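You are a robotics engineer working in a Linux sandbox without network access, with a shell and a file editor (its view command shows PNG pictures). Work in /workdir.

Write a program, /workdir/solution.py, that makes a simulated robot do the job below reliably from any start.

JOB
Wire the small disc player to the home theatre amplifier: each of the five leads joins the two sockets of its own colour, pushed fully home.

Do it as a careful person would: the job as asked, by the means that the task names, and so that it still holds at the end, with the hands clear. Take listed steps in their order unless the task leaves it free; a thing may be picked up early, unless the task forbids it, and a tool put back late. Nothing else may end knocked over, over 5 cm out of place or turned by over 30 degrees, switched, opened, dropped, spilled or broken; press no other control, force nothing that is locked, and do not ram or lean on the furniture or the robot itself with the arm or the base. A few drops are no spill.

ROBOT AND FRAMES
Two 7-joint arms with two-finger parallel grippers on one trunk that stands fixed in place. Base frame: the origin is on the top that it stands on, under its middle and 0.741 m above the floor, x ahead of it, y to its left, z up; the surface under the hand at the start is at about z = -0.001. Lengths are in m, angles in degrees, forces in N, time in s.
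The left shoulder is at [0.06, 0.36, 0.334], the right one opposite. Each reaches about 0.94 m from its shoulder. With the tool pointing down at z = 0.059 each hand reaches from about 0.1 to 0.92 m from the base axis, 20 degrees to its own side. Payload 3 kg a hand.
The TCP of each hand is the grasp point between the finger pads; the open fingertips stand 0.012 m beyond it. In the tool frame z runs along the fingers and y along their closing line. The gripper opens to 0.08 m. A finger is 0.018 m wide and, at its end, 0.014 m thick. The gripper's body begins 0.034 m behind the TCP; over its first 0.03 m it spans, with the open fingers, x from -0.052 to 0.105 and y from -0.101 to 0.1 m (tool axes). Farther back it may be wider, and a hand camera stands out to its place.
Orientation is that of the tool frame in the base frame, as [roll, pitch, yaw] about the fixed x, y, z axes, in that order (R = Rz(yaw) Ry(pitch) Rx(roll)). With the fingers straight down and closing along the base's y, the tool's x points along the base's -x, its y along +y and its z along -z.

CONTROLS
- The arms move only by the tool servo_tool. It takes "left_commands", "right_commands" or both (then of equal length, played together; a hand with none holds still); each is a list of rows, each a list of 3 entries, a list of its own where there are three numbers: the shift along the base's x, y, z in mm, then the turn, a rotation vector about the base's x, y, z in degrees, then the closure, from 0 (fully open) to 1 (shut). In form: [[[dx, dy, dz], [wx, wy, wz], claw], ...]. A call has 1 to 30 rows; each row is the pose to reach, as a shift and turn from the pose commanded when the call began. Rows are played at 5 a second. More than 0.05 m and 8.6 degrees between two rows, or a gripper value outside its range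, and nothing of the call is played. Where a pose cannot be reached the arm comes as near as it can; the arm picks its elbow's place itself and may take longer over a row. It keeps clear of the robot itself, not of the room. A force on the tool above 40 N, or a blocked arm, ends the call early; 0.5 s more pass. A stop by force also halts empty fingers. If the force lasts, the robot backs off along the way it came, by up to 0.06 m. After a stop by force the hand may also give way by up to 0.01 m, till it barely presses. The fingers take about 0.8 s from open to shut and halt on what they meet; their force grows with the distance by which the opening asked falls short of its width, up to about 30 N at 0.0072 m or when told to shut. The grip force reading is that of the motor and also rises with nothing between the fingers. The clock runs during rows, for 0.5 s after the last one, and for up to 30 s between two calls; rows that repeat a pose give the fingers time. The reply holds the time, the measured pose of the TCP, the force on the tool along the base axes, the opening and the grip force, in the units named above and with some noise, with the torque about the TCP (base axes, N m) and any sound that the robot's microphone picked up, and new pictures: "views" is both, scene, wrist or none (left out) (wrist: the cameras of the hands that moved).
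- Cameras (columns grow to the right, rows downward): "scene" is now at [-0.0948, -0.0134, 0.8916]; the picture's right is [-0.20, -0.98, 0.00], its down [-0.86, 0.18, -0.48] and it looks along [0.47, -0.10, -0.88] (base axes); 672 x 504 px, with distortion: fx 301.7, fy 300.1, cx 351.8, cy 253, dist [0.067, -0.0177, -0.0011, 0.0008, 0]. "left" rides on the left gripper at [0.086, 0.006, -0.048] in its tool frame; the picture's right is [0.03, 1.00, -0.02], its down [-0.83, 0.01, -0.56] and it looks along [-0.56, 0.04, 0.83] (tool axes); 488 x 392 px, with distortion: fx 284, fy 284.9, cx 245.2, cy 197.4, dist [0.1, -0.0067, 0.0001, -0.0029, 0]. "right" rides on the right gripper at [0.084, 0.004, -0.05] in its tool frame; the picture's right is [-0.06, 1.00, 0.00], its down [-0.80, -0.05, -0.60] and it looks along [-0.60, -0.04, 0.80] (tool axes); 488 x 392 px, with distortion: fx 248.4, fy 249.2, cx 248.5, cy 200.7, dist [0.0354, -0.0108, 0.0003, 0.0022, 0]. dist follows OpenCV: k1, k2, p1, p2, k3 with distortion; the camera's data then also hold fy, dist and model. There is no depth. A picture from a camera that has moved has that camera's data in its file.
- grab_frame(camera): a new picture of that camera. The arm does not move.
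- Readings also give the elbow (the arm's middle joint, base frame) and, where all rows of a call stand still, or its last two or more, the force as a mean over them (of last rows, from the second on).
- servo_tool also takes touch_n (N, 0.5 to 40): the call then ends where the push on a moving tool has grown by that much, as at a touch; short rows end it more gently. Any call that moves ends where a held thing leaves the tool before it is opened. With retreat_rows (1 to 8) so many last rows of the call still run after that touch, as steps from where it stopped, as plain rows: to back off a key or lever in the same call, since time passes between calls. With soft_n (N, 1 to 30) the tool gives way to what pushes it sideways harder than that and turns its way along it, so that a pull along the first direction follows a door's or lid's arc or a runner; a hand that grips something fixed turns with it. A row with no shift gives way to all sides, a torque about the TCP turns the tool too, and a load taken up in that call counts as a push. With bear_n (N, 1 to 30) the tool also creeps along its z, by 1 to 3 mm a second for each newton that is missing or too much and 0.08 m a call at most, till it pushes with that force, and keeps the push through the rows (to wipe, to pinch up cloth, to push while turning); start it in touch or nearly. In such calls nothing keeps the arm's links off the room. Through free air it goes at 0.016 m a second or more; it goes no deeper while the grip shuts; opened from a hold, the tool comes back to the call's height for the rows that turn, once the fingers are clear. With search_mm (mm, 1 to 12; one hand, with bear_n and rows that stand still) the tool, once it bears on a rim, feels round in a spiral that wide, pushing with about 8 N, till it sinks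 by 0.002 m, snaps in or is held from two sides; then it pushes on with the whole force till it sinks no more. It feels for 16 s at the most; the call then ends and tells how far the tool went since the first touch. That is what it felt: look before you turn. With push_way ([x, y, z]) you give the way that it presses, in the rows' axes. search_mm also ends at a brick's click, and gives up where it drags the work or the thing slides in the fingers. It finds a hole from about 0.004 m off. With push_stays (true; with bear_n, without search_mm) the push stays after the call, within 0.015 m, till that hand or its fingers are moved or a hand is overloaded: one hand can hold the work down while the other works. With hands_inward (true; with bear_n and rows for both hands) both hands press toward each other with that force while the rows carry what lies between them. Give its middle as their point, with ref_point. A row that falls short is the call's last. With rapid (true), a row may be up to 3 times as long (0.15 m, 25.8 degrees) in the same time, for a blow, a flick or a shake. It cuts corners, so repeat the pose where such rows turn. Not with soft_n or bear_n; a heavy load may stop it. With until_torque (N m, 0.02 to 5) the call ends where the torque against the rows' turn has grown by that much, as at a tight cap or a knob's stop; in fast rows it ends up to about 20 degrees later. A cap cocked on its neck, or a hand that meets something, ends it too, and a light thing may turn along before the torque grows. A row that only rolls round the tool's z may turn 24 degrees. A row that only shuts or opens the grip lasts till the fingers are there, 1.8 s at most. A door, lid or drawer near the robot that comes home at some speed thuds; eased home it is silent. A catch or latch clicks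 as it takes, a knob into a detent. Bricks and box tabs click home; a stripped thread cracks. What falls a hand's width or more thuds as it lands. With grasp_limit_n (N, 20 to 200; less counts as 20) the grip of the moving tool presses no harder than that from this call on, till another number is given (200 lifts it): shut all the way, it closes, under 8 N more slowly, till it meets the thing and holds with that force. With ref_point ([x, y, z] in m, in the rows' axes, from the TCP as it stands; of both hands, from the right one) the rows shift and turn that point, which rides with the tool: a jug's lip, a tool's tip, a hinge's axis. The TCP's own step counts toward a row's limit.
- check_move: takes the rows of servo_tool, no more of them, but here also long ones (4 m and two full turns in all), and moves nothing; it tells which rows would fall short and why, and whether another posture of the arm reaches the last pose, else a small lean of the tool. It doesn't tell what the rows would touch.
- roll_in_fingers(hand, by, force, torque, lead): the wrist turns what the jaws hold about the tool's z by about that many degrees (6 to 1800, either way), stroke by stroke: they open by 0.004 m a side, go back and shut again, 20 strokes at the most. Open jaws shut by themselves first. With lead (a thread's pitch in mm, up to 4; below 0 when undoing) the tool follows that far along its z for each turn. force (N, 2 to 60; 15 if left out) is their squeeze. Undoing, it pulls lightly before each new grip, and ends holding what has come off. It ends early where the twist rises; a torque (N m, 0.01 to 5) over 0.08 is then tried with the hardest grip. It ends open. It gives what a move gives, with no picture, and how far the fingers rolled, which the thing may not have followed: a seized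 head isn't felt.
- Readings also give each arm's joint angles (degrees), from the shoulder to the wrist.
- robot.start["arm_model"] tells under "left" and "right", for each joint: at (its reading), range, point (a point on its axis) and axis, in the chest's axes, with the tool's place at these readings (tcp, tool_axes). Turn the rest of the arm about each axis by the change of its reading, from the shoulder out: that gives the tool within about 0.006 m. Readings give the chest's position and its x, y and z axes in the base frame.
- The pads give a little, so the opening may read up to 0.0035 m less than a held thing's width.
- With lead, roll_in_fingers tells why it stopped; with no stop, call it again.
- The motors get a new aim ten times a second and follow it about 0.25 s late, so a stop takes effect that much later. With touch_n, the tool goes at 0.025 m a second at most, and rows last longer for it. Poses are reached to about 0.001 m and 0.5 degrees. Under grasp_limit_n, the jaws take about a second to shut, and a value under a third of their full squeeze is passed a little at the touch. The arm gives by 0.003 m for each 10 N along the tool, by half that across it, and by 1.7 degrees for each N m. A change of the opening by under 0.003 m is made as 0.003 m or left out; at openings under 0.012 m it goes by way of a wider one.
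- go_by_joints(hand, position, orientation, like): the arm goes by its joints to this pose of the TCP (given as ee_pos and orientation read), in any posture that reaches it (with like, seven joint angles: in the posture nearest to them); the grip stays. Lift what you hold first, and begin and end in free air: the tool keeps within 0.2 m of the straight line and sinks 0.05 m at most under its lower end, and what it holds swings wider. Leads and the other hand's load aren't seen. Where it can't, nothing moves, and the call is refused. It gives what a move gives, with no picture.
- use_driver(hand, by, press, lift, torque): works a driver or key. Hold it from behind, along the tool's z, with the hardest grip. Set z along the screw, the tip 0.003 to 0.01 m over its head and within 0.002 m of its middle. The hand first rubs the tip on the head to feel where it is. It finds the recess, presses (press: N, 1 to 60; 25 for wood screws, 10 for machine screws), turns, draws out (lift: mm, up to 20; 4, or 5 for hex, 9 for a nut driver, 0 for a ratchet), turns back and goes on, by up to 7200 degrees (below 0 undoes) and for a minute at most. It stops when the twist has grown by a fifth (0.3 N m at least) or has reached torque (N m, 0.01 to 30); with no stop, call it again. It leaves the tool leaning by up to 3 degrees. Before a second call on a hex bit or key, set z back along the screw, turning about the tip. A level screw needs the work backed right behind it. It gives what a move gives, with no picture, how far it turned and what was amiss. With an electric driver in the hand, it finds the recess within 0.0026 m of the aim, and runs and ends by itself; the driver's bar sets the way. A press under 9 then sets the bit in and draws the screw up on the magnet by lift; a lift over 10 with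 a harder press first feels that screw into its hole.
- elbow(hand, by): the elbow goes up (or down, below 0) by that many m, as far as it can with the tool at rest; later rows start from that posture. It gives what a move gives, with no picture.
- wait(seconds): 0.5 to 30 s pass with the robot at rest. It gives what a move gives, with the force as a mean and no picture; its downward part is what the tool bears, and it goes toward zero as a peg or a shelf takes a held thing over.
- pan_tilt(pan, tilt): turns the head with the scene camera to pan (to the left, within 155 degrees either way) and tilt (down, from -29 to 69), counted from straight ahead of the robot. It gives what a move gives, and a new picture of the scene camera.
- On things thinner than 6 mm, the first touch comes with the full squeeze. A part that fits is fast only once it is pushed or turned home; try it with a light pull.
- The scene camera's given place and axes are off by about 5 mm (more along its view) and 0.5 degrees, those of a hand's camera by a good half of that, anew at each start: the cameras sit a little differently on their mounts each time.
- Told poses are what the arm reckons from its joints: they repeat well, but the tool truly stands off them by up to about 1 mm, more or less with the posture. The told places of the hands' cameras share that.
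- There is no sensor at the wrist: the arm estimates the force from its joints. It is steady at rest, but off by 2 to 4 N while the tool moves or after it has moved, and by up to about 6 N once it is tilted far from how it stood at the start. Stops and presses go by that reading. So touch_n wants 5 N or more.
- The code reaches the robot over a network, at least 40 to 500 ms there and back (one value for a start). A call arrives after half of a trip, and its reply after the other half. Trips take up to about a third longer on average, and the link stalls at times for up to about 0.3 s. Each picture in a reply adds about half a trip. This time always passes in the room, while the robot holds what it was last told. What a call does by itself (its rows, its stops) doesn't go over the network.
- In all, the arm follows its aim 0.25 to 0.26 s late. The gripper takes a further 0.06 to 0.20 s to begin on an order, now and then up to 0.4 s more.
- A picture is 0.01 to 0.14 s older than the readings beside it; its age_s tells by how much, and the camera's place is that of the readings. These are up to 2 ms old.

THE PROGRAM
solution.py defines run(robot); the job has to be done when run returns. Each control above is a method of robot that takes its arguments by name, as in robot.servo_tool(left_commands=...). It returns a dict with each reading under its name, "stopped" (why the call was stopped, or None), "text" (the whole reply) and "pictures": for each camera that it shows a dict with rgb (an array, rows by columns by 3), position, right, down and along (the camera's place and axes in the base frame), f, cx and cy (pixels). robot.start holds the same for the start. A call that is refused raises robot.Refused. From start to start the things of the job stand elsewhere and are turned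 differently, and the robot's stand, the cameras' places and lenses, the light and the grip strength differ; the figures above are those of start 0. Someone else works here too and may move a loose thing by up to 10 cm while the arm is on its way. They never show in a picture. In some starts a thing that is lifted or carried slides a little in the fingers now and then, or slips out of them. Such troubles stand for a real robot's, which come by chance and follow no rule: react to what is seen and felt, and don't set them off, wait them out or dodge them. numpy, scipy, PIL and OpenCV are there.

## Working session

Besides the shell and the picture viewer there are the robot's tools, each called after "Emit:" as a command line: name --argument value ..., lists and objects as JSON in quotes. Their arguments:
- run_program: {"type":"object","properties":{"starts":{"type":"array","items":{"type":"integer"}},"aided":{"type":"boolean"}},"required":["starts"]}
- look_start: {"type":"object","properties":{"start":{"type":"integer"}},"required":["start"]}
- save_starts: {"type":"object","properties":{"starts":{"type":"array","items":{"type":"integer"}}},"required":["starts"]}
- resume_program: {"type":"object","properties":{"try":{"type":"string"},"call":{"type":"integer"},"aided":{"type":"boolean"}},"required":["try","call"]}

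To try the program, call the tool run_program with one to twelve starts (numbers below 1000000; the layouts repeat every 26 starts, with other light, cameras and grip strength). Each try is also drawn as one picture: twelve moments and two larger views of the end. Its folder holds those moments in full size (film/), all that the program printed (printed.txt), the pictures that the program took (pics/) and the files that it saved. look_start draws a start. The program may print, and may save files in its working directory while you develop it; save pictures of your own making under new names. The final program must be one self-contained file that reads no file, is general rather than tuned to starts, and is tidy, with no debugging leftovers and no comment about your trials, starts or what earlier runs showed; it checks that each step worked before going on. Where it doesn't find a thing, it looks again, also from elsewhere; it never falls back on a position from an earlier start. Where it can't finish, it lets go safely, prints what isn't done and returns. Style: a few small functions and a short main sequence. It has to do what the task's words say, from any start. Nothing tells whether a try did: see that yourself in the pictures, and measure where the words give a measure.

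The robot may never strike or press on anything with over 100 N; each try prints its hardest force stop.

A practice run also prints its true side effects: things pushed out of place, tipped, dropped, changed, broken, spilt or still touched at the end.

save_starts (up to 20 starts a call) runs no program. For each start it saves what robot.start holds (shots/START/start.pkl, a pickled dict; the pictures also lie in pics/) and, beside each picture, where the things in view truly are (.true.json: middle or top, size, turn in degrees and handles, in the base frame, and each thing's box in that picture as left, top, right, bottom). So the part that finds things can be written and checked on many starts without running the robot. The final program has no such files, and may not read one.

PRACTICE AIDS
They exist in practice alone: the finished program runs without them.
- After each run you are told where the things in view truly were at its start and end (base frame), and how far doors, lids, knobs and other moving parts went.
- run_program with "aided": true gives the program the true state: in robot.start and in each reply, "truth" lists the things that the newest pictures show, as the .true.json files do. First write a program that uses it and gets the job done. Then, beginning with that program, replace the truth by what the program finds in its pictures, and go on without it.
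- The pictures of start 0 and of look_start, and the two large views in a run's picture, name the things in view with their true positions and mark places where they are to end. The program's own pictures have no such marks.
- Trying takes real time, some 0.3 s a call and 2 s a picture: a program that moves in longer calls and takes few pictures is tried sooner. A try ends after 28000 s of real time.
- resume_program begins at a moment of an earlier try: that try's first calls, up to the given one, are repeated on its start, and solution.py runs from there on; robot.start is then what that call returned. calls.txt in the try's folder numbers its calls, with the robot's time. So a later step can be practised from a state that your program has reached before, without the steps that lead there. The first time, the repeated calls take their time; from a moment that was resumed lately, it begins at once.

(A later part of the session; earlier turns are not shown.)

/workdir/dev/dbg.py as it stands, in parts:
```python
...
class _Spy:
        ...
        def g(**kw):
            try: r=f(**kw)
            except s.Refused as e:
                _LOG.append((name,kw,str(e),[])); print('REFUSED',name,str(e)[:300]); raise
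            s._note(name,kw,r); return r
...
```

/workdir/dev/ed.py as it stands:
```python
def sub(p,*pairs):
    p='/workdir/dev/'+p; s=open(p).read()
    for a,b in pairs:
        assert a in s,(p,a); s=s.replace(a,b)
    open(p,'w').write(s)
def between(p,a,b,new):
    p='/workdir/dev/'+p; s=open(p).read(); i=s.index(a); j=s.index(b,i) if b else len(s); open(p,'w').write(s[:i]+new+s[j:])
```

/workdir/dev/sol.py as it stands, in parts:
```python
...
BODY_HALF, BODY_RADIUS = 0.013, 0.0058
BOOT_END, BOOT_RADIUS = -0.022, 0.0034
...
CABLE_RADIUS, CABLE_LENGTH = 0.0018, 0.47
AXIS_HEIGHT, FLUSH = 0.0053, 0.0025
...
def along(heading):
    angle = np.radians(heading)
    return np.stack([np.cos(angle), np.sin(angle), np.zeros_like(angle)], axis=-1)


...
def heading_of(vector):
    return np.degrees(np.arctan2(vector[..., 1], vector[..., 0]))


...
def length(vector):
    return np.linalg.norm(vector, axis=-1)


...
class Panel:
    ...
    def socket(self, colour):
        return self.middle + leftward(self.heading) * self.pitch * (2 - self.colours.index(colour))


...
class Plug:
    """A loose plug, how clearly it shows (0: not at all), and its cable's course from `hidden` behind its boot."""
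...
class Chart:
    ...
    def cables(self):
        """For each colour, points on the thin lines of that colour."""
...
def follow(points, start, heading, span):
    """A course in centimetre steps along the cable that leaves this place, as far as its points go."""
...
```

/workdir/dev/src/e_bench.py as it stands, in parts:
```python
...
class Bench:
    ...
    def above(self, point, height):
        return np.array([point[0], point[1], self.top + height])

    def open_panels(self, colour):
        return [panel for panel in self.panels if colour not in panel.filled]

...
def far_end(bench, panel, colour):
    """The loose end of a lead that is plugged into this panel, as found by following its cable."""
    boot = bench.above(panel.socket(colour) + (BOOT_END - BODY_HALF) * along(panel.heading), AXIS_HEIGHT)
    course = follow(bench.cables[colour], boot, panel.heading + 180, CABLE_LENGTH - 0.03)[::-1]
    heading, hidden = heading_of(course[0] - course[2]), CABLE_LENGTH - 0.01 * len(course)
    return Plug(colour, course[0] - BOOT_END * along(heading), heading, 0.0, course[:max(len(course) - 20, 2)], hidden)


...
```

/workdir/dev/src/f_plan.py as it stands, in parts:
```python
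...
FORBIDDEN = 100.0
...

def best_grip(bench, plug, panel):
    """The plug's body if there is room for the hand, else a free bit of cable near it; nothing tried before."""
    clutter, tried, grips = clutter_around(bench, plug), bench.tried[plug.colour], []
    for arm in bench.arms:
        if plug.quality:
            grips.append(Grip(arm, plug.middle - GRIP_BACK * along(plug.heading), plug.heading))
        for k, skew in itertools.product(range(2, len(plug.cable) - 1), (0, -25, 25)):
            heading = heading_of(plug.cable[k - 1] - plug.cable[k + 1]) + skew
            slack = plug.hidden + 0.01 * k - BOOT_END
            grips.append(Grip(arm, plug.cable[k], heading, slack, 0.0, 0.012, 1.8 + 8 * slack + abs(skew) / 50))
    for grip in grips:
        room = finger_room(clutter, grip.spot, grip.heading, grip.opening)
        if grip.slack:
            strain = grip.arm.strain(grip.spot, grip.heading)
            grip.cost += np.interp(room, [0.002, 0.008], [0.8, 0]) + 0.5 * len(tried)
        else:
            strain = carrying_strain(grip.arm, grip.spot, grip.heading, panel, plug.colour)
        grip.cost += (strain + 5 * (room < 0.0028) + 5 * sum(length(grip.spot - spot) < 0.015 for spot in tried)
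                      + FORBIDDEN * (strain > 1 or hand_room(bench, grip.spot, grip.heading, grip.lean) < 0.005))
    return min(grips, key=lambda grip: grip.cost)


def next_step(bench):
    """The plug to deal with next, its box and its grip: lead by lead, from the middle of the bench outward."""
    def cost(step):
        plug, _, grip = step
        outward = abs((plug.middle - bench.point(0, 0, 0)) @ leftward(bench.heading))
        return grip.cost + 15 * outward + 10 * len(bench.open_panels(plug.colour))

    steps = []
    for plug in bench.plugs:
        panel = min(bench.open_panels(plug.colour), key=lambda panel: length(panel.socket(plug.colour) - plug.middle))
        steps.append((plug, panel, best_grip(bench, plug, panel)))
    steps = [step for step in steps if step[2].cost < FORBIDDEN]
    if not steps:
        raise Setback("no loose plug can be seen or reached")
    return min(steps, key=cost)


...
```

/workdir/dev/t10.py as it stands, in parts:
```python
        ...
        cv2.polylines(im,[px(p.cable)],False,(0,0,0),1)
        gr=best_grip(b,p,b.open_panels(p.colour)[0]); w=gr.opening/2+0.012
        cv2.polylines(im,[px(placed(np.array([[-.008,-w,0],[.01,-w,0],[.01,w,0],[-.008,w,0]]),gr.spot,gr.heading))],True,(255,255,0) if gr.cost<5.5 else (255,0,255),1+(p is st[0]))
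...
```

View /workdir/dev/m.png

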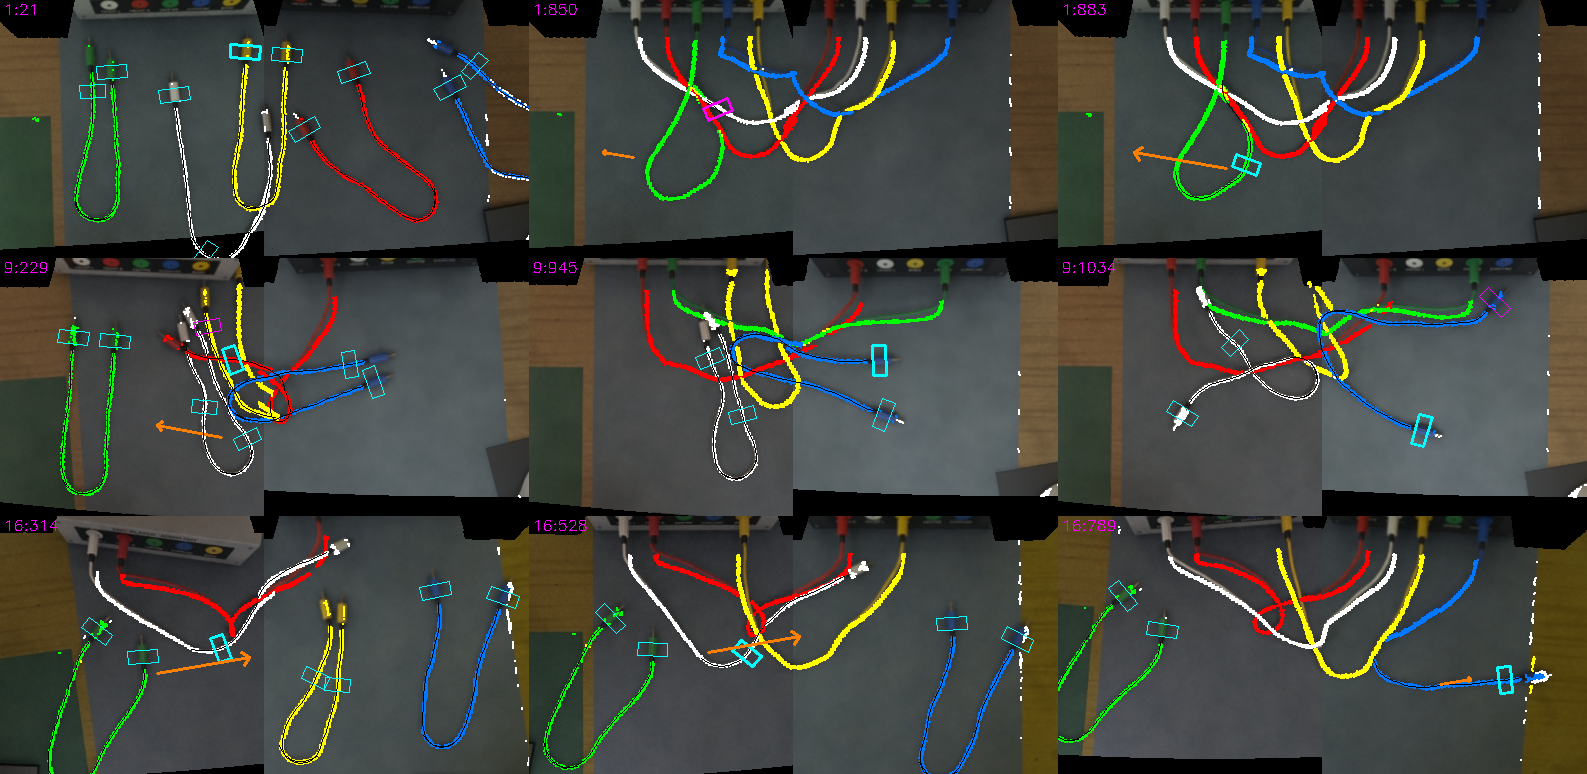

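```bash
cd /workdir/dev; python3 - <<'E'
from ed import *
sub('src/e_bench.py',("""    course = follow(bench.cables[colour], boot, panel.heading + 180, CABLE_LENGTH - 0.03)[::-1]
    heading, hidden = heading_of(course[0] - course[2]), CABLE_LENGTH - 0.01 * len(course)
    return Plug(colour, course[0] - BOOT_END * along(heading), heading, 0.0, course[:max(len(course) - 20, 2)], hidden)""",
"""    start = bench.above(min(bench.cables[colour], key=lambda point: length((point - boot)[:2]), default=boot), AXIS_HEIGHT)
    course = follow(bench.cables[colour], start, panel.heading + 180, CABLE_LENGTH - 0.06)[::-1]
    heading, hidden = heading_of(course[0] - course[2]), CABLE_LENGTH - 0.02 - 0.01 * len(course)
    return Plug(colour, course[0] - BOOT_END * along(heading), heading, 0.0, course[:max(len(course) - 17, 2)], hidden)"""),
("boot = bench.above(panel.socket(colour) + (BOOT_END - BODY_HALF) * along(panel.heading), AXIS_HEIGHT)","boot = panel.socket(colour) + (BOOT_END - BODY_HALF) * along(panel.heading)"))
sub('src/f_plan.py',('def best_grip(','def possible_grips('),
('''"""The plug's body if there is room for the hand, else a free bit of cable near it; nothing tried before."""''','''"""Ways to take this end. Cheapest is the plug's body if it lies free, then a free bit of cable near it."""'''),
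("    return min(grips, key=lambda grip: grip.cost)","    return [grip for grip in grips if grip.cost < FORBIDDEN]"),
("""        steps.append((plug, panel, best_grip(bench, plug, panel)))
    steps = [step for step in steps if step[2].cost < FORBIDDEN]
""","""        steps += [(plug, panel, grip) for grip in possible_grips(bench, plug, panel)]
"""))
sub('t10.py',("gr=best_grip(b,p,b.open_panels(p.colour)[0]); w","gr=min(possible_grips(b,p,b.open_panels(p.colour)[0]),key=lambda g:g.cost,default=None)\n        if gr is None: continue\n        w"))
E
./build.sh dbg2.py dbg.py; python3 t10.py 017_start1:21,850 017_start16:789
```

```text
21 1.59 0.32 yellow 0.5 [array([-0.8, -0.4,  0.9]), array([0.4, 0.6, 0.2])]
850 0.77 0.05 green 3.7 [array([-0.8, -0. ,  4.1]), array([-0.3,  0.7,  2.8])]
789 1.39 0.12 blue 0.9 [array([-12.7, -29.5,   0.1]), array([-0.7,  0.1,  2.7])]
```

View /workdir/dev/m.png

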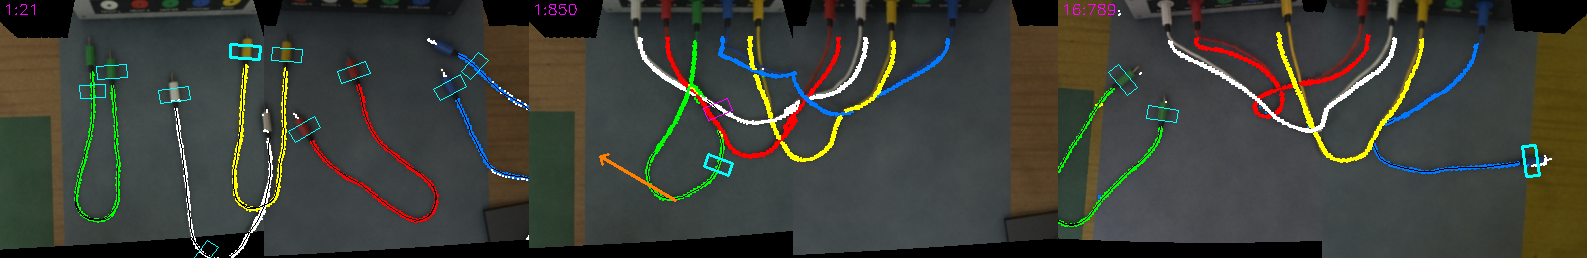

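Emit:
run_program --starts '[9,11,2,5]'

```text
start 9: the program crashed; ended at 28 s after 21 calls; force stops 0; side effects: none; picture: runs/018_start9/film.png
truly, at the start (base frame, m): green signal lead middle [0.328, 0.275, 0.001]; green signal plug middle [0.459, 0.258, 0.004], turned 70.0 degrees; green signal plug middle [0.439, 0.204, 0.004], turned 70.0 degrees; white signal lead middle [0.307, 0.09, 0.001]; white signal plug middle [0.423, 0.11, 0.004], turned 86.0 degrees; white signal plug middle [0.442, 0.094, 0.004], turned 113.0 degrees; yellow signal lead middle [0.28, -0.05, 0.002]; yellow signal plug middle [0.389, 0.025, 0.004], turned 112.0 degrees; yellow signal plug middle [0.409, -0.029, 0.004], turned 114.0 degrees; red signal lead middle [0.235, -0.125, 0.003]; red signal plug middle [0.362, -0.146, 0.004], turned 70.0 degrees; red signal plug middle [0.354, -0.182, 0.004], turned 71.0 degrees; blue signal lead middle [0.214, -0.161, 0.002]; blue signal plug middle [0.325, -0.239, 0.004], turned 48.0 degrees; blue signal plug middle [0.287, -0.261, 0.004], turned 55.0 degrees; home theatre amplifier middle [0.521, -0.208, 0.046], turned -102.0 degrees
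truly, at the end (base frame, m): green signal lead middle [0.328, 0.275, 0.001]; green signal plug middle [0.459, 0.258, 0.004], turned 70.0 degrees; green signal plug middle [0.439, 0.204, 0.004], turned 70.0 degrees; white signal lead middle [0.307, 0.09, 0.001]; white signal plug middle [0.423, 0.11, 0.004], turned 86.0 degrees; white signal plug middle [0.442, 0.094, 0.004], turned 113.0 degrees; yellow signal lead middle [0.28, -0.05, 0.002]; yellow signal plug middle [0.389, 0.025, 0.004], turned 112.0 degrees; yellow signal plug middle [0.409, -0.029, 0.004], turned 114.0 degrees; red signal lead middle [0.235, -0.125, 0.003]; red signal plug middle [0.362, -0.146, 0.004], turned 70.0 degrees; red signal plug middle [0.354, -0.182, 0.004], turned 71.0 degrees; blue signal lead middle [0.214, -0.161, 0.002]; blue signal plug middle [0.325, -0.239, 0.004], turned 48.0 degrees; blue signal plug middle [0.287, -0.261, 0.004], turned 55.0 degrees; home theatre amplifier middle [0.521, -0.208, 0.046], turned -102.0 degrees

Traceback (most recent call last):
  File "solution.py", line 999, in run
    try: _run(_Spy(robot))
         ~~~~^^^^^^^^^^^^^
  File "solution.py", line 959, in run
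    _run0(robot)
    ~~~~~^^^^^^^
  File "solution.py", line 934, in run
    wire(bench)
    ~~~~^^^^^^^
  File "solution.py", line 924, in wire
    deal_with(bench, *next_step(bench))
    ~~~~~~~~~^^^^^^^^^^^^^^^^^^^^^^^^^^
  File "solution.py", line 967, in deal_with
    _LOG.append(('note',{},'note',dict(plugs=[vars(p) for p in bench.plugs],cables=bench.cables,grip={k:v for k,v in vars(grip).items() if k!='arm'},panels=[{**vars(p),'filled':set(p.filled)} for p in bench.panels],top=bench.top,snags=list(bench.snags))))
                                                                                                                                                                                                                                                ^^^^^^^^^^^
AttributeError: 'Bench' object has no attribute 'snags'

start 11: the program crashed; ended at 37 s after 21 calls; force stops 0; side effects: none; picture: runs/018_start11/film.png
truly, at the start (base frame, m): green signal lead middle [0.313, 0.317, -0.005]; green signal plug middle [0.424, 0.353, -0.002], turned 75.0 degrees; green signal plug middle [0.451, 0.3, -0.002], turned 74.0 degrees; white signal lead middle [0.24, 0.173, -0.005]; white signal plug middle [0.368, 0.138, -0.002], turned 45.0 degrees; white signal plug middle [0.315, 0.053, -0.002], turned 55.0 degrees; yellow signal lead middle [0.322, -0.023, -0.005]; yellow signal plug middle [0.387, 0.086, -0.002], turned 166.0 degrees; yellow signal plug middle [0.464, -0.006, -0.002], turned 120.0 degrees; red signal lead middle [0.252, -0.099, -0.005]; red signal plug middle [0.379, -0.089, -0.002], turned 83.0 degrees; red signal plug middle [0.374, -0.15, -0.002], turned 62.0 degrees; blue signal lead middle [0.336, -0.254, -0.005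]; blue signal plug middle [0.414, -0.175, -0.002], turned 99.0 degrees; blue signal plug middle [0.475, -0.21, -0.002], turned 124.0 degrees; small disc player middle [0.552, 0.186, 0.026], turned -108.0 degrees
truly, at the end (base frame, m): green signal lead middle [0.313, 0.317, -0.005]; green signal plug middle [0.424, 0.353, -0.002], turned 75.0 degrees; green signal plug middle [0.451, 0.3, -0.002], turned 74.0 degrees; white signal lead middle [0.24, 0.173, -0.005]; white signal plug middle [0.368, 0.138, -0.002], turned 45.0 degrees; white signal plug middle [0.315, 0.053, -0.002], turned 55.0 degrees; yellow signal lead middle [0.322, -0.023, -0.005]; yellow signal plug middle [0.387, 0.086, -0.002], turned 166.0 degrees; yellow signal plug middle [0.464, -0.006, -0.002], turned 120.0 degrees; red signal lead middle [0.252, -0.099, -0.005]; red signal plug middle [0.379, -0.089, -0.002], turned 83.0 degrees; red signal plug middle [0.374, -0.15, -0.002], turned 62.0 degrees; blue signal lead middle [0.336, -0.254, -0.005]; blue signal plug middle [0.414, -0.175, -0.002], turned 99.0 degrees; blue signal plug middle [0.475, -0.21, -0.002], turned 124.0 degrees; small disc player middle [0.552, 0.186, 0.026], turned -108.0 degrees

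Traceback (most recent call last):
  File "solution.py", line 999, in run
    try: _run(_Spy(robot))
         ~~~~^^^^^^^^^^^^^
  File "solution.py", line 959, in run
    _run0(robot)
    ~~~~~^^^^^^^
  File "solution.py", line 934, in run
    wire(bench)
    ~~~~^^^^^^^
  File "solution.py", line 924, in wire
    deal_with(bench, *next_step(bench))
    ~~~~~~~~~^^^^^^^^^^^^^^^^^^^^^^^^^^
  File "solution.py", line 967, in deal_with
    _LOG.append(('note',{},'note',dict(plugs=[vars(p) for p in bench.plugs],cables=bench.cables,grip={k:v for k,v in vars(grip).items() if k!='arm'},panels=[{**vars(p),'filled':set(p.filled)} for p in bench.panels],top=bench.top,snags=list(bench.snags))))
                                                                                                                                                                                                                                                ^^^^^^^^^^^
AttributeError: 'Bench' object has no attribute 'snags'

start 2: the program crashed; ended at 27 s after 21 calls; force stops 0; side effects: none; picture: runs/018_start2/film.png
truly, at the start (base frame, m): green signal lead middle [0.125, -0.047, -0.001]; green signal plug middle [0.158, 0.114, 0.002], turned 147.0 degrees; green signal plug middle [0.242, -0.028, 0.002], turned 178.0 degrees; white signal lead middle [0.233, -0.229, 0.0]; white signal plug middle [0.272, -0.102, 0.002], turned 153.0 degrees; white signal plug middle [0.316, -0.13, 0.002], turned 149.0 degrees; yellow signal lead middle [0.268, -0.166, -0.001]; yellow signal plug middle [0.381, -0.098, 0.002], turned 106.0 degrees; yellow signal plug middle [0.4, -0.153, 0.002], turned 109.0 degrees; red signal lead middle [0.363, -0.353, -0.001]; red signal plug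 middle [0.394, -0.236, 0.002], turned 163.0 degrees; red signal plug middle [0.425, -0.231, 0.002], turned 161.0 degrees; blue signal lead middle [0.402, -0.427, -0.001]; blue signal plug middle [0.474, -0.324, 0.002], turned 127.0 degrees; blue signal plug middle [0.499, -0.337, 0.002], turned 145.0 degrees; home theatre amplifier middle [0.611, -0.167, 0.044], turned -59.0 degrees
truly, at the end (base frame, m): green signal lead middle [0.125, -0.047, -0.001]; green signal plug middle [0.158, 0.114, 0.002], turned 147.0 degrees; green signal plug middle [0.242, -0.028, 0.002], turned 178.0 degrees; white signal lead middle [0.233, -0.229, 0.0]; white signal plug middle [0.272, -0.102, 0.002], turned 153.0 degrees; white signal plug middle [0.316, -0.13, 0.002], turned 149.0 degrees; yellow signal lead middle [0.268, -0.166, -0.001]; yellow signal plug middle [0.381, -0.098, 0.002], turned 106.0 degrees; yellow signal plug middle [0.4, -0.153, 0.002], turned 109.0 degrees; red signal lead middle [0.363, -0.353, -0.001]; red signal plug middle [0.394, -0.236, 0.002], turned 163.0 degrees; red signal plug middle [0.425, -0.231, 0.002], turned 161.0 degrees; blue signal lead middle [0.402, -0.427, -0.001]; blue signal plug middle [0.474, -0.324, 0.002], turned 127.0 degrees; blue signal plug middle [0.499, -0.337, 0.002], turned 145.0 degrees; small disc player middle [0.437, 0.093, 0.029], turned -62.0 degrees

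Traceback (most recent call last):
  File "solution.py", line 999, in run
    try: _run(_Spy(robot))
         ~~~~^^^^^^^^^^^^^
  File "solution.py", line 959, in run
    _run0(robot)
    ~~~~~^^^^^^^
  File "solution.py", line 934, in run
    wire(bench)
    ~~~~^^^^^^^
  File "solution.py", line 924, in wire
    deal_with(bench, *next_step(bench))
    ~~~~~~~~~^^^^^^^^^^^^^^^^^^^^^^^^^^
  File "solution.py", line 967, in deal_with
    _LOG.append(('note',{},'note',dict(plugs=[vars(p) for p in bench.plugs],cables=bench.cables,grip={k:v for k,v in vars(grip).items() if k!='arm'},panels=[{**vars(p),'filled':set(p.filled)} for p in bench.panels],top=bench.top,snags=list(bench.snags))))
                                                                                                                                                                                                                                                ^^^^^^^^^^^
AttributeError: 'Bench' object has no attribute 'snags'

start 5: the program crashed; ended at 24 s after 21 calls; force stops 0; side effects: none; picture: runs/018_start5/film.png
truly, at the start (base frame, m): green signal lead middle [0.281, 0.223, -0.005]; green signal plug middle [0.412, 0.181, -0.002], turned 69.0 degrees; green signal plug middle [0.349, 0.109, -0.002], turned 36.0 degrees; white signal lead middle [0.152, -0.001, -0.003]; white signal plug middle [0.275, 0.074, -0.002], turned 116.0 degrees; white signal plug middle [0.261, 0.03, -0.002], turned 124.0 degrees; yellow signal lead middle [0.228, -0.052, -0.004]; yellow signal plug middle [0.375, -0.035, -0.002], turned 59.0 degrees; yellow signal plug middle [0.313, -0.164, -0.002], turned 65.0 degrees; red signal lead middle [0.293, -0.173, -0.004]; red signal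 plug middle [0.436, -0.171, -0.002], turned 67.0 degrees; red signal plug middle [0.391, -0.202, -0.002], turned 101.0 degrees; blue signal lead middle [0.269, -0.284, -0.004]; blue signal plug middle [0.412, -0.293, -0.002], turned 117.0 degrees; blue signal plug middle [0.364, -0.302, -0.002], turned 91.0 degrees; small disc player middle [0.572, 0.135, 0.026], turned -91.0 degrees
truly, at the end (base frame, m): green signal lead middle [0.281, 0.223, -0.005]; green signal plug middle [0.412, 0.181, -0.002], turned 69.0 degrees; green signal plug middle [0.349, 0.109, -0.002], turned 36.0 degrees; white signal lead middle [0.152, -0.001, -0.003]; white signal plug middle [0.275, 0.074, -0.002], turned 116.0 degrees; white signal plug middle [0.261, 0.03, -0.002], turned 124.0 degrees; yellow signal lead middle [0.228, -0.052, -0.004]; yellow signal plug middle [0.375, -0.035, -0.002], turned 59.0 degrees; yellow signal plug middle [0.313, -0.164, -0.002], turned 65.0 degrees; red signal lead middle [0.293, -0.173, -0.004]; red signal plug middle [0.436, -0.171, -0.002], turned 67.0 degrees; red signal plug middle [0.391, -0.202, -0.002], turned 101.0 degrees; blue signal lead middle [0.269, -0.284, -0.004]; blue signal plug middle [0.412, -0.293, -0.002], turned 117.0 degrees; blue signal plug middle [0.364, -0.302, -0.002], turned 91.0 degrees; home theatre amplifier middle [0.562, -0.192, 0.04], turned -88.0 degrees

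Traceback (most recent call last):
  File "solution.py", line 999, in run
    try: _run(_Spy(robot))
         ~~~~^^^^^^^^^^^^^
  File "solution.py", line 959, in run
    _run0(robot)
    ~~~~~^^^^^^^
  File "solution.py", line 934, in run
    wire(bench)
    ~~~~^^^^^^^
  File "solution.py", line 924, in wire
    deal_with(bench, *next_step(bench))
    ~~~~~~~~~^^^^^^^^^^^^^^^^^^^^^^^^^^
  File "solution.py", line 967, in deal_with
    _LOG.append(('note',{},'note',dict(plugs=[vars(p) for p in bench.plugs],cables=bench.cables,grip={k:v for k,v in vars(grip).items() if k!='arm'},panels=[{**vars(p),'filled':set(p.filled)} for p in bench.panels],top=bench.top,snags=list(bench.snags))))
                                                                                                                                                                                                                                                ^^^^^^^^^^^
AttributeError: 'Bench' object has no attribute 'snags'
```

```bash
cd /workdir/dev && cat dbg2.py && cat dbg.py && cat build.sh && wc -l src/*.py && cat sm.sh
```

```text
_fp=fit_panel
def fit_panel(panel,views,doubt,**k):
    ok=_fp(panel,views,doubt,**k)
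    print('   FIT',panel.middle,'%.2f %.5f'%(panel.heading,panel.pitch),np.round(disc_scores(views[-1],panel.colours,np.array([[*panel.middle,panel.heading,panel.pitch]]),0.0015)[0],2),doubt,ok)
    return ok
_fb=find_boot
def find_boot(view,middle,heading,shifts):
    r=_fb(view,middle,heading,shifts); inhand=not shifts[:,0].any()
    print('   SLIP' if inhand else '   OUT',None if r is None else r[1:]*1000 if inhand else -r[0]*1000); return r
_in=inspect
def inspect(bench):
    print('  ==== inspect'); _in(bench)
_run0=run
def run(robot):
    global _B
    _i=Bench.__init__
    def init(s,r):
        global _B
        _B=s; _i(s,r)
    Bench.__init__=init
    _run0(robot)
    def survey():
        for a in _B.arms: a.look()
    survey()
_dw=deal_with
def deal_with(bench,plug,panel,grip):
    d=plug.middle-bench.point(0,0,0)
    print('  ====',plug.colour,'PA'[panel is bench.panels[1]],grip.arm.side,'at d%.3f s%.3f h%.0f q%.2f'%(-d@along(bench.heading),d@leftward(bench.heading),wrapped(plug.heading-bench.heading),plug.quality),'slack %.3f cost %.1f'%(grip.slack,grip.cost))
    _LOG.append(('note',{},'note',dict(plugs=[vars(p) for p in bench.plugs],cables=bench.cables,grip={k:v for k,v in vars(grip).items() if k!='arm'},panels=[{**vars(p),'filled':set(p.filled)} for p in bench.panels],top=bench.top,snags=list(bench.snags))))
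    return _dw(bench,plug,panel,grip)


# ======== development only
import pickle as _pk, zlib as _z, time as _t, traceback as _tb
np.set_printoptions(precision=4, suppress=True, linewidth=200)
_LOG=[]
class _Spy:
    def __init__(s, robot):
        s._r=robot; s.Refused=robot.Refused; s.start=robot.start; s._note('start',{},robot.start)
    def _note(s,name,kw,r):
        d=dict(r)
        d['pictures']={c:{**{k:v for k,v in p.items() if k!='rgb'},'crc':_z.crc32(np.ascontiguousarray(p['rgb']).tobytes())} for c,p in (r.get('pictures') or {}).items()}
        st=[f.name for f in _tb.extract_stack()[:-2] if 'solution' in f.filename]
        _LOG.append((name,kw,d,st))
        h=kw.get('hand') or kw.get('camera') or ('left' if 'left_commands' in kw else 'right')
        if name!='grab_frame' and h+'_ee_pos' in r:
            print(f"#{len(_LOG)-1} {'/'.join(x for x in st if x not in('run','_run','move','wire','deal_with'))[-48:]} {name[:5]} {h[0]} t{r['t']} p{r[h+'_ee_pos']} o{r[h+'_orientation']} F{r[h+'_wrist_force']} g{r[h+'_finger_gap']} {r.get('heard') or ''} {(r.get('stopped') or '')[:150]}")
        else: print(f"#{len(_LOG)-1} {name} {h}")
    def __getattr__(s,name):
        f=getattr(s._r,name)
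        def g(**kw):
            try: r=f(**kw)
            except s.Refused as e:
                _LOG.append((name,kw,str(e),[])); print('REFUSED',name,str(e)[:300]); raise
            s._note(name,kw,r); return r
        return g
_run=run
def run(robot):
    import sys
    out=sys.stdout; sys.stdout=open('log.txt','w',buffering=1)
    try: _run(_Spy(robot))
    finally:
        _pk.dump(_LOG,open('log.pkl','wb')); sys.stdout.close(); sys.stdout=out
        print(''.join(l for l in open('log.txt') if l[0] not in '# LR')[-600:])
#!/bin/bash
# build.sh [extra files appended for experiments]
cd /workdir/dev; cat src/*.py > sol.py; cat sol.py "$@" > ../solution.py; python3 -m py_compile ../solution.py; rm -rf ../__pycache__
  183 src/a_head.py
   82 src/b_panel.py
  106 src/c_arm.py
  109 src/d_plugs.py
  125 src/e_bench.py
  125 src/f_plan.py
  170 src/g_handle.py
   37 src/h_main.py
  937 total
#!/bin/bash
# one line per cycle
for r in "$@"; do echo "== $r"; grep -vE '^#|FIT|Warning|tint =' /workdir/runs/$r/log.txt | python3 -c "
import sys,re,os
skip=os.environ.get('SKIP','zzzz')
for l in sys.stdin:
    if re.search(skip,l): continue
    l=l.rstrip()
    if '====' in l: print('\n'+l[7:],end=' |')
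    else:
        l=re.sub(r'-?\d+\.\d*(e-?\d+)?',lambda m:('%.1f'%float(m.group(0))) if 'LAY' not in l else '%.2f'%float(m.group(0)),l); print(' '+re.sub(r'\s+',' ',l).strip().replace('[ ','[').replace(' ]',']'),end='')
print()"; done
```

```bash
cd /workdir/dev && cat src/a_head.py src/b_panel.py src/c_arm.py
```

```text
"""Wire the disc player to the amplifier: five leads, each between the two sockets of its colour.

Both boxes are eased back against the rail behind them, so that they bear the push. Then, plug by
plug: look over the bench, move aside any plug that the next lead would cover, pick a plug up,
measure it and its socket in one picture, push it home and check that it sits flush.

Lengths are in m, angles in degrees, forces in N. A heading is a direction on the bench.
"""
import itertools
from dataclasses import dataclass, field

import cv2
import numpy as np
from scipy import ndimage
from scipy.optimize import linear_sum_assignment
from scipy.spatial import cKDTree
from scipy.spatial.transform import Rotation

COLOURS = ("red", "green", "blue", "yellow", "white")
TYPICAL_TINT = np.array([1.0, 0.55, 0.5, 1.1, 0.6])
UP = np.array([0.0, 0.0, 1.0])

# A plug, along its axis from the middle of its coloured body.
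BODY_HALF, BODY_RADIUS = 0.013, 0.0058
BOOT_END, BOOT_RADIUS = -0.022, 0.0034
PIN_END = 0.026
CABLE_RADIUS, CABLE_LENGTH = 0.0018, 0.47
AXIS_HEIGHT, FLUSH = 0.0053, 0.0025

# A box, roughly; the spacing and height of its sockets are measured.
SOCKET_PITCH, HEIGHT_PER_PITCH, DISC_PER_PITCH = 0.038, 1.052, 0.277
SOCKET_HEIGHT = HEIGHT_PER_PITCH * SOCKET_PITCH
BOX_HALF_WIDTH, BOX_DEPTH, BOX_HEIGHT = 0.135, 0.19, 0.10

# The robot. Leaning ahead keeps the hand's body off the boxes and its camera off the bench.
SHOULDER, WRIST_MIDDLE, WIDE_OPEN = np.array([0.06, 0.36, 0.334]), -45.0, 0.08
LEAN, TRAVEL_HEIGHT, GRIP_BACK = 14.0, 0.125, 0.0055
MOST_STEPS = 28


class Setback(Exception):
    """A step did not work out; the hand is made free and the bench is looked at anew."""


# ---------------------------------------------------------------- geometry

def along(heading):
    angle = np.radians(heading)
    return np.stack([np.cos(angle), np.sin(angle), np.zeros_like(angle)], axis=-1)


def leftward(heading):
    return along(heading + 90.0)


def heading_of(vector):
    return np.degrees(np.arctan2(vector[..., 1], vector[..., 0]))


def wrapped(angle):
    return (angle + 180.0) % 360.0 - 180.0


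def length(vector):
    return np.linalg.norm(vector, axis=-1)


def lattice(*axes):
    """All combinations of the given values, one per row."""
    return np.array(list(itertools.product(*axes)), dtype=float)


def arc(first, last, count):
    """Points on an upright unit circle as (ahead, left, up), counted from its left over its top."""
    return np.roll(along(np.linspace(first, last, count)), 1, axis=-1)


def placed(points, origin, heading):
    """Points given as (ahead, left, up) from one or many places and headings, in the base frame."""
    heading = np.asarray(heading, dtype=float)[..., None]
    return (np.asarray(origin)[..., None, :] + points[..., :1] * along(heading)
            + points[..., 1:2] * leftward(heading) + points[..., 2:] * UP)


def tool_rotation(heading, lean):
    """Fingers down, leaning ahead by `lean`, with the hand's camera behind them."""
    return Rotation.from_euler("yz", [180.0 - lean, heading], degrees=True)


def climb(score, guesses, steps, halvings=5):
    """The parameters with the highest score near the best of the guesses, and that score."""
    guesses = np.atleast_2d(guesses)
    best = guesses[np.argmax(score(guesses))]
    moves = lattice(*[(0, -step, step) if step else (0,) for step in steps])
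    for _ in range(12 * halvings):
        scores = score(best + moves)
        best = best + moves[np.argmax(scores)]
        if np.argmax(scores) == 0:
            moves, halvings = moves / 2, halvings - 1
            if halvings == 0:
                break
    return best, float(scores.max())


# ---------------------------------------------------------------- pictures

class View:
    """A picture and the place it was taken from."""

    def __init__(self, picture, correction=0.0):
        self.origin = np.asarray(picture["position"]) + correction
        self.axes = np.array([picture["right"], picture["down"], picture["along"]]).T
        self.focal = picture["f"], picture.get("fy", picture["f"])
        self.centre = picture["cx"], picture["cy"]
        self.distortion = picture.get("dist", np.zeros(5))
        self.rgb = cv2.GaussianBlur(np.asarray(picture["rgb"], dtype=np.float32), (0, 0), 0.6)

    def pixels(self, points):
        local = ((points - self.origin) @ self.axes).astype(np.float32)
        depth = np.maximum(local[..., 2], 1e-3)
        x, y = np.clip(local[..., 0] / depth, -1.6, 1.6), np.clip(local[..., 1] / depth, -1.3, 1.3)
        k1, k2, p1, p2, k3 = map(float, self.distortion)
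        r2 = x * x + y * y
        gain = 1 + r2 * (k1 + r2 * (k2 + r2 * k3))
        column = self.focal[0] * (x * gain + 2 * p1 * x * y + p2 * (r2 + 2 * x * x)) + self.centre[0]
        row = self.focal[1] * (y * gain + 2 * p2 * x * y + p1 * (r2 + 2 * y * y)) + self.centre[1]
        return column, row

    def colour(self, points):
        """The colour seen toward each point; not a number where it is out of the picture."""
        column, row = (np.float32(part).reshape(-1, points.shape[-2]) for part in self.pixels(points))
        seen = cv2.remap(self.rgb, column, row, cv2.INTER_LINEAR, borderValue=(np.nan,) * 3)
        return seen.reshape(points.shape)

    def brightness(self, points):
        return self.colour(points).max(axis=-1)

    def blank(self, corners):
        """Strike out the part of the picture that a convex body covers."""
        outline = cv2.convexHull(np.stack(self.pixels(corners), axis=-1).astype(np.int32))
        cv2.fillConvexPoly(self.rgb, outline, (np.nan,) * 3)


def tints(rgb):
    """How red, green, blue, yellow and white each colour is, on a logarithmic scale."""
    r, g, b = np.moveaxis(np.log(rgb + 10.0), -1, 0)
    return np.stack([r - np.maximum(g, b), g - np.maximum(r, b), b - np.maximum(r, g),
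                     np.minimum(r, g) - b, np.minimum(np.minimum(r, g), b)], axis=-1)


def hue(rgb):
    """The index in COLOURS that each colour is most like; all greys count as white."""
    strengths = tints(np.nan_to_num(rgb)) / TYPICAL_TINT
    strengths[..., 4] = 0.4
    return np.argmax(strengths, axis=-1)


def contrast(bright, dark):
    """A score for each stretch of an edge, in which no single strong stretch prevails."""
    step = np.nan_to_num(bright - dark) / 40.0
    return np.sign(step) * np.log1p(np.abs(step))


def camera_offset(view, arm):
    """How far the camera sits from its told place (tool axes), by the black pads on the white fingers."""
    position, rotation, half = arm.position, arm.rotation, arm.gap / 2
    side = [(0.009, half + 0.0100, z, 0, 1, 0) for z in np.linspace(-0.005, 0.009, 10)]
    top = [(x, half + 0.0088, -0.0055, 0, 0, -1) for x in np.linspace(-0.005, 0.008, 10)]
    outline = np.array(side + top)
    outline = np.vstack([outline, outline * (1, -1, 1, 1, -1, 1)])
    edge, outward = position + rotation.apply(outline[:, :3]), rotation.apply(outline[:, 3:])

    def score(offsets, reach):
        points = edge - rotation.apply(offsets)[:, None]
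        return contrast(view.brightness(points + reach * outward),
                        view.brightness(points - reach * outward)).mean(axis=1)

    span = np.linspace(-0.0075, 0.0075, 11)
    offset, _ = climb(lambda o: score(o, 0.0015), lattice(span, span, span), [0.001] * 3, 2)
    return climb(lambda o: score(o, 0.0004), offset + lattice(*[span / 5] * 3), [0.0003] * 3, 4)[0]



# ---------------------------------------------------------------- socket panels

@dataclass
class Panel:
    """The row of five sockets on a box: its middle socket and the heading into the box."""
    middle: np.ndarray
    heading: float
    pitch: float = SOCKET_PITCH
    colours: tuple = ()
    filled: set = field(default_factory=set)
    home: set = field(default_factory=set)

    def socket(self, colour):
        return self.middle + leftward(self.heading) * self.pitch * (2 - self.colours.index(colour))


def spot_panels(view):
    """The rows of five coloured spots on black in a view from afar, the left one first."""
    cell = 0.003
    x, y = np.meshgrid(np.arange(0.1, 0.9, cell), np.arange(-0.7, 0.7, cell))
    ground = np.stack([x, y, np.full_like(x, SOCKET_HEIGHT - 0.004)], axis=-1)
    level = np.log(np.nan_to_num(view.brightness(ground), nan=255.0) + 10)
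    spots = level - ndimage.grey_opening(level, size=13)
    peaks = (spots == ndimage.maximum_filter(spots, size=7)) & (spots > 0.2)
    candidates = ground[peaks][np.argsort(-spots[peaks])[:150]]
    row = lattice([0], np.linspace(2.5, -2.5, 11), [0])

    def score(poses):
        rgb = view.colour(placed(row * poses[:, 4, None, None], poses[:, :3], poses[:, 3]))
        light, tint = np.log(rgb.max(axis=-1) + 10), tints(rgb[:, 1::2])[..., :4]
        rise = light[:, 1::2] - np.maximum(light[:, :-1:2], light[:, 2::2])
        variety = np.minimum(tint.max(axis=1) - np.median(tint, axis=1), 0.5).mean(axis=1)
        return np.nan_to_num(np.minimum(rise, 0.6).mean(axis=1) + rise.min(axis=1) / 2 + variety)

    headings = np.arange(-75.0, 76.0, 3.0)
    poses = np.array([(*point, heading, SOCKET_PITCH) for point in candidates for heading in headings])
    panels = []
    while len(poses) and len(panels) < 2:
        pose, quality = climb(score, poses, [0.002, 0.002, 0, 1.5, 0.001], 3)
        if quality < 0.6:
            break
        panels.append(Panel(pose[:3], pose[3]))
        poses = poses[length(poses[:, :3] - pose[:3]) > 0.2]
    return sorted(panels, key=lambda panel: -panel.middle @ leftward(panels[0].heading))


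def disc_scores(view, colours, poses, reach):
    """For each pose (middle, heading, pitch), how well each of the five discs shows, in its colour if known."""
    rim = np.tile(arc(0, 340, 18), (5, 1))
    centres = np.repeat(lattice([0], np.arange(2, -3, -1), [0]), 18, axis=0)
    edge = (centres + DISC_PER_PITCH * rim) * poses[:, 4, None, None]
    inner, outer = (view.colour(placed(edge + side * reach * rim, poses[:, :3], poses[:, 3])).reshape(-1, 5, 18, 3)
                    for side in (-1, 1))
    scores = contrast(inner.max(axis=-1), outer.max(axis=-1)).mean(axis=2)
    for k, colour in enumerate(colours):
        scores[:, k] *= np.minimum(3 * (hue(inner[:, k]) == COLOURS.index(colour)).mean(axis=1), 1)
    return scores


def fit_panel(panel, views, doubt, shift_only=False):
    """Move a panel to where it shows, within `doubt` of its last place. Tells whether enough discs show."""
    span = np.arange(-doubt, doubt + 1e-6, 0.004)
    shifts = lattice(span, span, [0], np.linspace(-200, 200, 5) * doubt, [0])
    pose = np.array([*panel.middle, panel.heading, panel.pitch]) + shifts
    for reach, halvings in ((0.004, 1), (0.0015, 2), (0.0006, 4)):
        steps = np.array([1, 1, 0, 0, 0] if shift_only else [1, 1, 1, 700, 0.2 * (len(views) > 1)]) * reach / 2
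        pose, _ = climb(lambda poses: sum(disc_scores(view, panel.colours, poses, reach).mean(axis=1) for view in views),
                        pose, steps, halvings)
    shows = np.sum(disc_scores(views[0], panel.colours, pose[None], 0.0015) > 0.25) >= (2 if shift_only else 3)
    if shows:
        panel.middle, panel.heading, panel.pitch = pose[:3], pose[3], pose[4]
    return shows


def socket_colours(panel, views):
    """The colours of the sockets from left to right."""
    ring = lattice([0], [-0.005, 0.005], [-0.005, 0.005])
    centres = placed(lattice([0], np.arange(2, -3, -1) * panel.pitch, [0]), panel.middle, panel.heading)
    tint = tints(np.nanmedian([view.colour(placed(ring, centres, panel.heading)) for view in views], axis=(0, 2)))
    return tuple(COLOURS[k] for k in linear_sum_assignment(np.nan_to_num(tint), maximize=True)[1])


# ---------------------------------------------------------------- arms

class Arm:
    """One arm and its newest readings. Poses are a position, a heading and a lean."""

    def __init__(self, robot, side):
        self.robot, self.side, self.sign = robot, side, 1 if side == "left" else -1
        self.shoulder = SHOULDER * (1, self.sign, 1)
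        self.opening, self.parked = WIDE_OPEN, False
        self.read(robot.start)
        self.camera_offset = camera_offset(View(robot.start["pictures"][side]), self)

    def read(self, reply):
        self.position, self.force, self.elbow, self.gap = (
            np.array(reply[f"{self.side}_{name}"]) for name in ("ee_pos", "wrist_force", "elbow", "finger_gap"))
        self.rotation = Rotation.from_euler("xyz", reply[f"{self.side}_orientation"], degrees=True)
        _, across, fingers = self.rotation.as_matrix().T
        self.heading = self.unwound(self.position, heading_of(across) - 90.0)
        self.lean = np.degrees(np.arctan2(fingers @ along(self.heading), -fingers[2]))
        return reply

    @property
    def holding(self):
        return self.opening == 0 and self.gap > 0.0008

    def wrist_turn(self, position, heading):
        """Roughly the angle of the last joint, within half a turn of the middle of its range."""
        turn = self.sign * (heading - heading_of(position - self.shoulder))
        return wrapped(turn - WRIST_MIDDLE) + WRIST_MIDDLE

    def unwound(self, position, heading):
        return heading_of(position - self.shoulder) + self.sign * self.wrist_turn(position, heading)

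    def strain(self, position, heading):
        """How awkward a pose near the bench is for this arm; above 1 it is out of reach."""
        radius = length((position - 0.05 * along(heading) - self.shoulder)[..., :2])
        return np.maximum(np.abs(radius - 0.53) / 0.24, np.abs(self.wrist_turn(position, heading) - WRIST_MIDDLE) / 155)

    def move(self, position=None, heading=None, lean=None, opening=None, step=0.04, hold=0, **guards):
        """Go straight to a pose; what is left out stays as it is. Gives the last reply."""
        self.opening, self.parked = self.opening if opening is None else opening, False
        turning = heading is not None
        goal = np.array([*(self.position if position is None else position), self.heading, self.lean])
        if turning:
            goal[3:] = self.unwound(goal[:3], heading), lean
        while True:
            here = np.array([*self.position, self.heading, self.lean])
            count = int(np.ceil(max(length((goal - here)[:3]) / step, length((goal - here)[3:]) / 7.0, 0.5)))
            rows = [[(1000 * (pose[:3] - self.position)).tolist(),
                     (turning * (tool_rotation(*pose[3:]) * self.rotation.inv()).as_rotvec(degrees=True)).tolist(),
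                     1 - self.opening / WIDE_OPEN] for pose in np.linspace(here, goal, count + 1)[1:25]]
            commands = {f"{self.side}_commands": rows + rows[-1:] * hold}
            reply = self.read(self.robot.servo_tool(**commands, **guards))
            if reply["stopped"] or count == len(rows):
                return reply

    def reach(self, position, heading, lean, **options):
        """A move through free air, which has to arrive."""
        if self.move(position, heading, lean, **options)["stopped"] or length(position - self.position) > 0.012:
            raise Setback(f"the {self.side} hand did not get where it was sent")
        if abs((self.elbow - self.shoulder) @ leftward(heading_of(position - self.shoulder))) > 0.07:
            self.read(self.robot.elbow(hand=self.side, by=0.2))

    def press(self, direction, distance, force, step=0.001):
        """Creep on till something pushes back with that force. Gives the replies."""
        start, replies = self.position, []
        for _ in range(8):
            left, spare = distance - (self.position - start) @ direction, force + min(self.force @ direction, 0.0)
            if replies and (replies[-1]["stopped"] or left < 0.002 or spare < 4):
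                break
            goal = self.position + min(left, 23.5 * step) * direction
            replies.append(self.move(goal, step=step, touch_n=max(spare, 5.0)))
        return replies

    def swing(self, position, heading, lean):
        """A long way through free air, ending with the elbow up."""
        like = [-self.sign * heading_of(position - self.shoulder), 0, 0, 130, 0, 50, self.wrist_turn(position, heading)]
        orientation = tool_rotation(heading, lean).as_euler("xyz", degrees=True)
        self.parked = False
        try:
            reply = self.robot.go_by_joints(hand=self.side, position=position.tolist(),
                                            orientation=orientation.tolist(), like=np.array(like).tolist())
        except self.robot.Refused:
            return self.reach(position, heading, lean)
        if self.read(reply)["stopped"]:
            raise Setback(f"the {self.side} arm was stopped on its way")

    def park(self, toward):
        """Hold the hand level: above the other arm's wrist, below any shelf."""
        bearing = heading_of(toward - self.shoulder)
        if not self.parked:
            self.swing(self.shoulder + 0.53 * along(bearing) + 0.25 * UP, bearing, 75.0)
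        self.parked = True

    def look(self, past_fingers=True):
        """A picture taken at rest; as a rule with the fingers struck out."""
        self.move()
        picture = self.robot.grab_frame(camera=self.side)["pictures"][self.side]
        view = View(picture, self.rotation.apply(self.camera_offset))
        finger = lattice([-0.012, 0.012], [self.gap / 2 - 0.002, self.gap / 2 + 0.017], [-0.034, 0.014])
        finger[2::4, 1] += 0.017
        for side in (-1, 1) * past_fingers:
            view.blank(self.position + self.rotation.apply(finger * (1, side, 1)))
        return view
```

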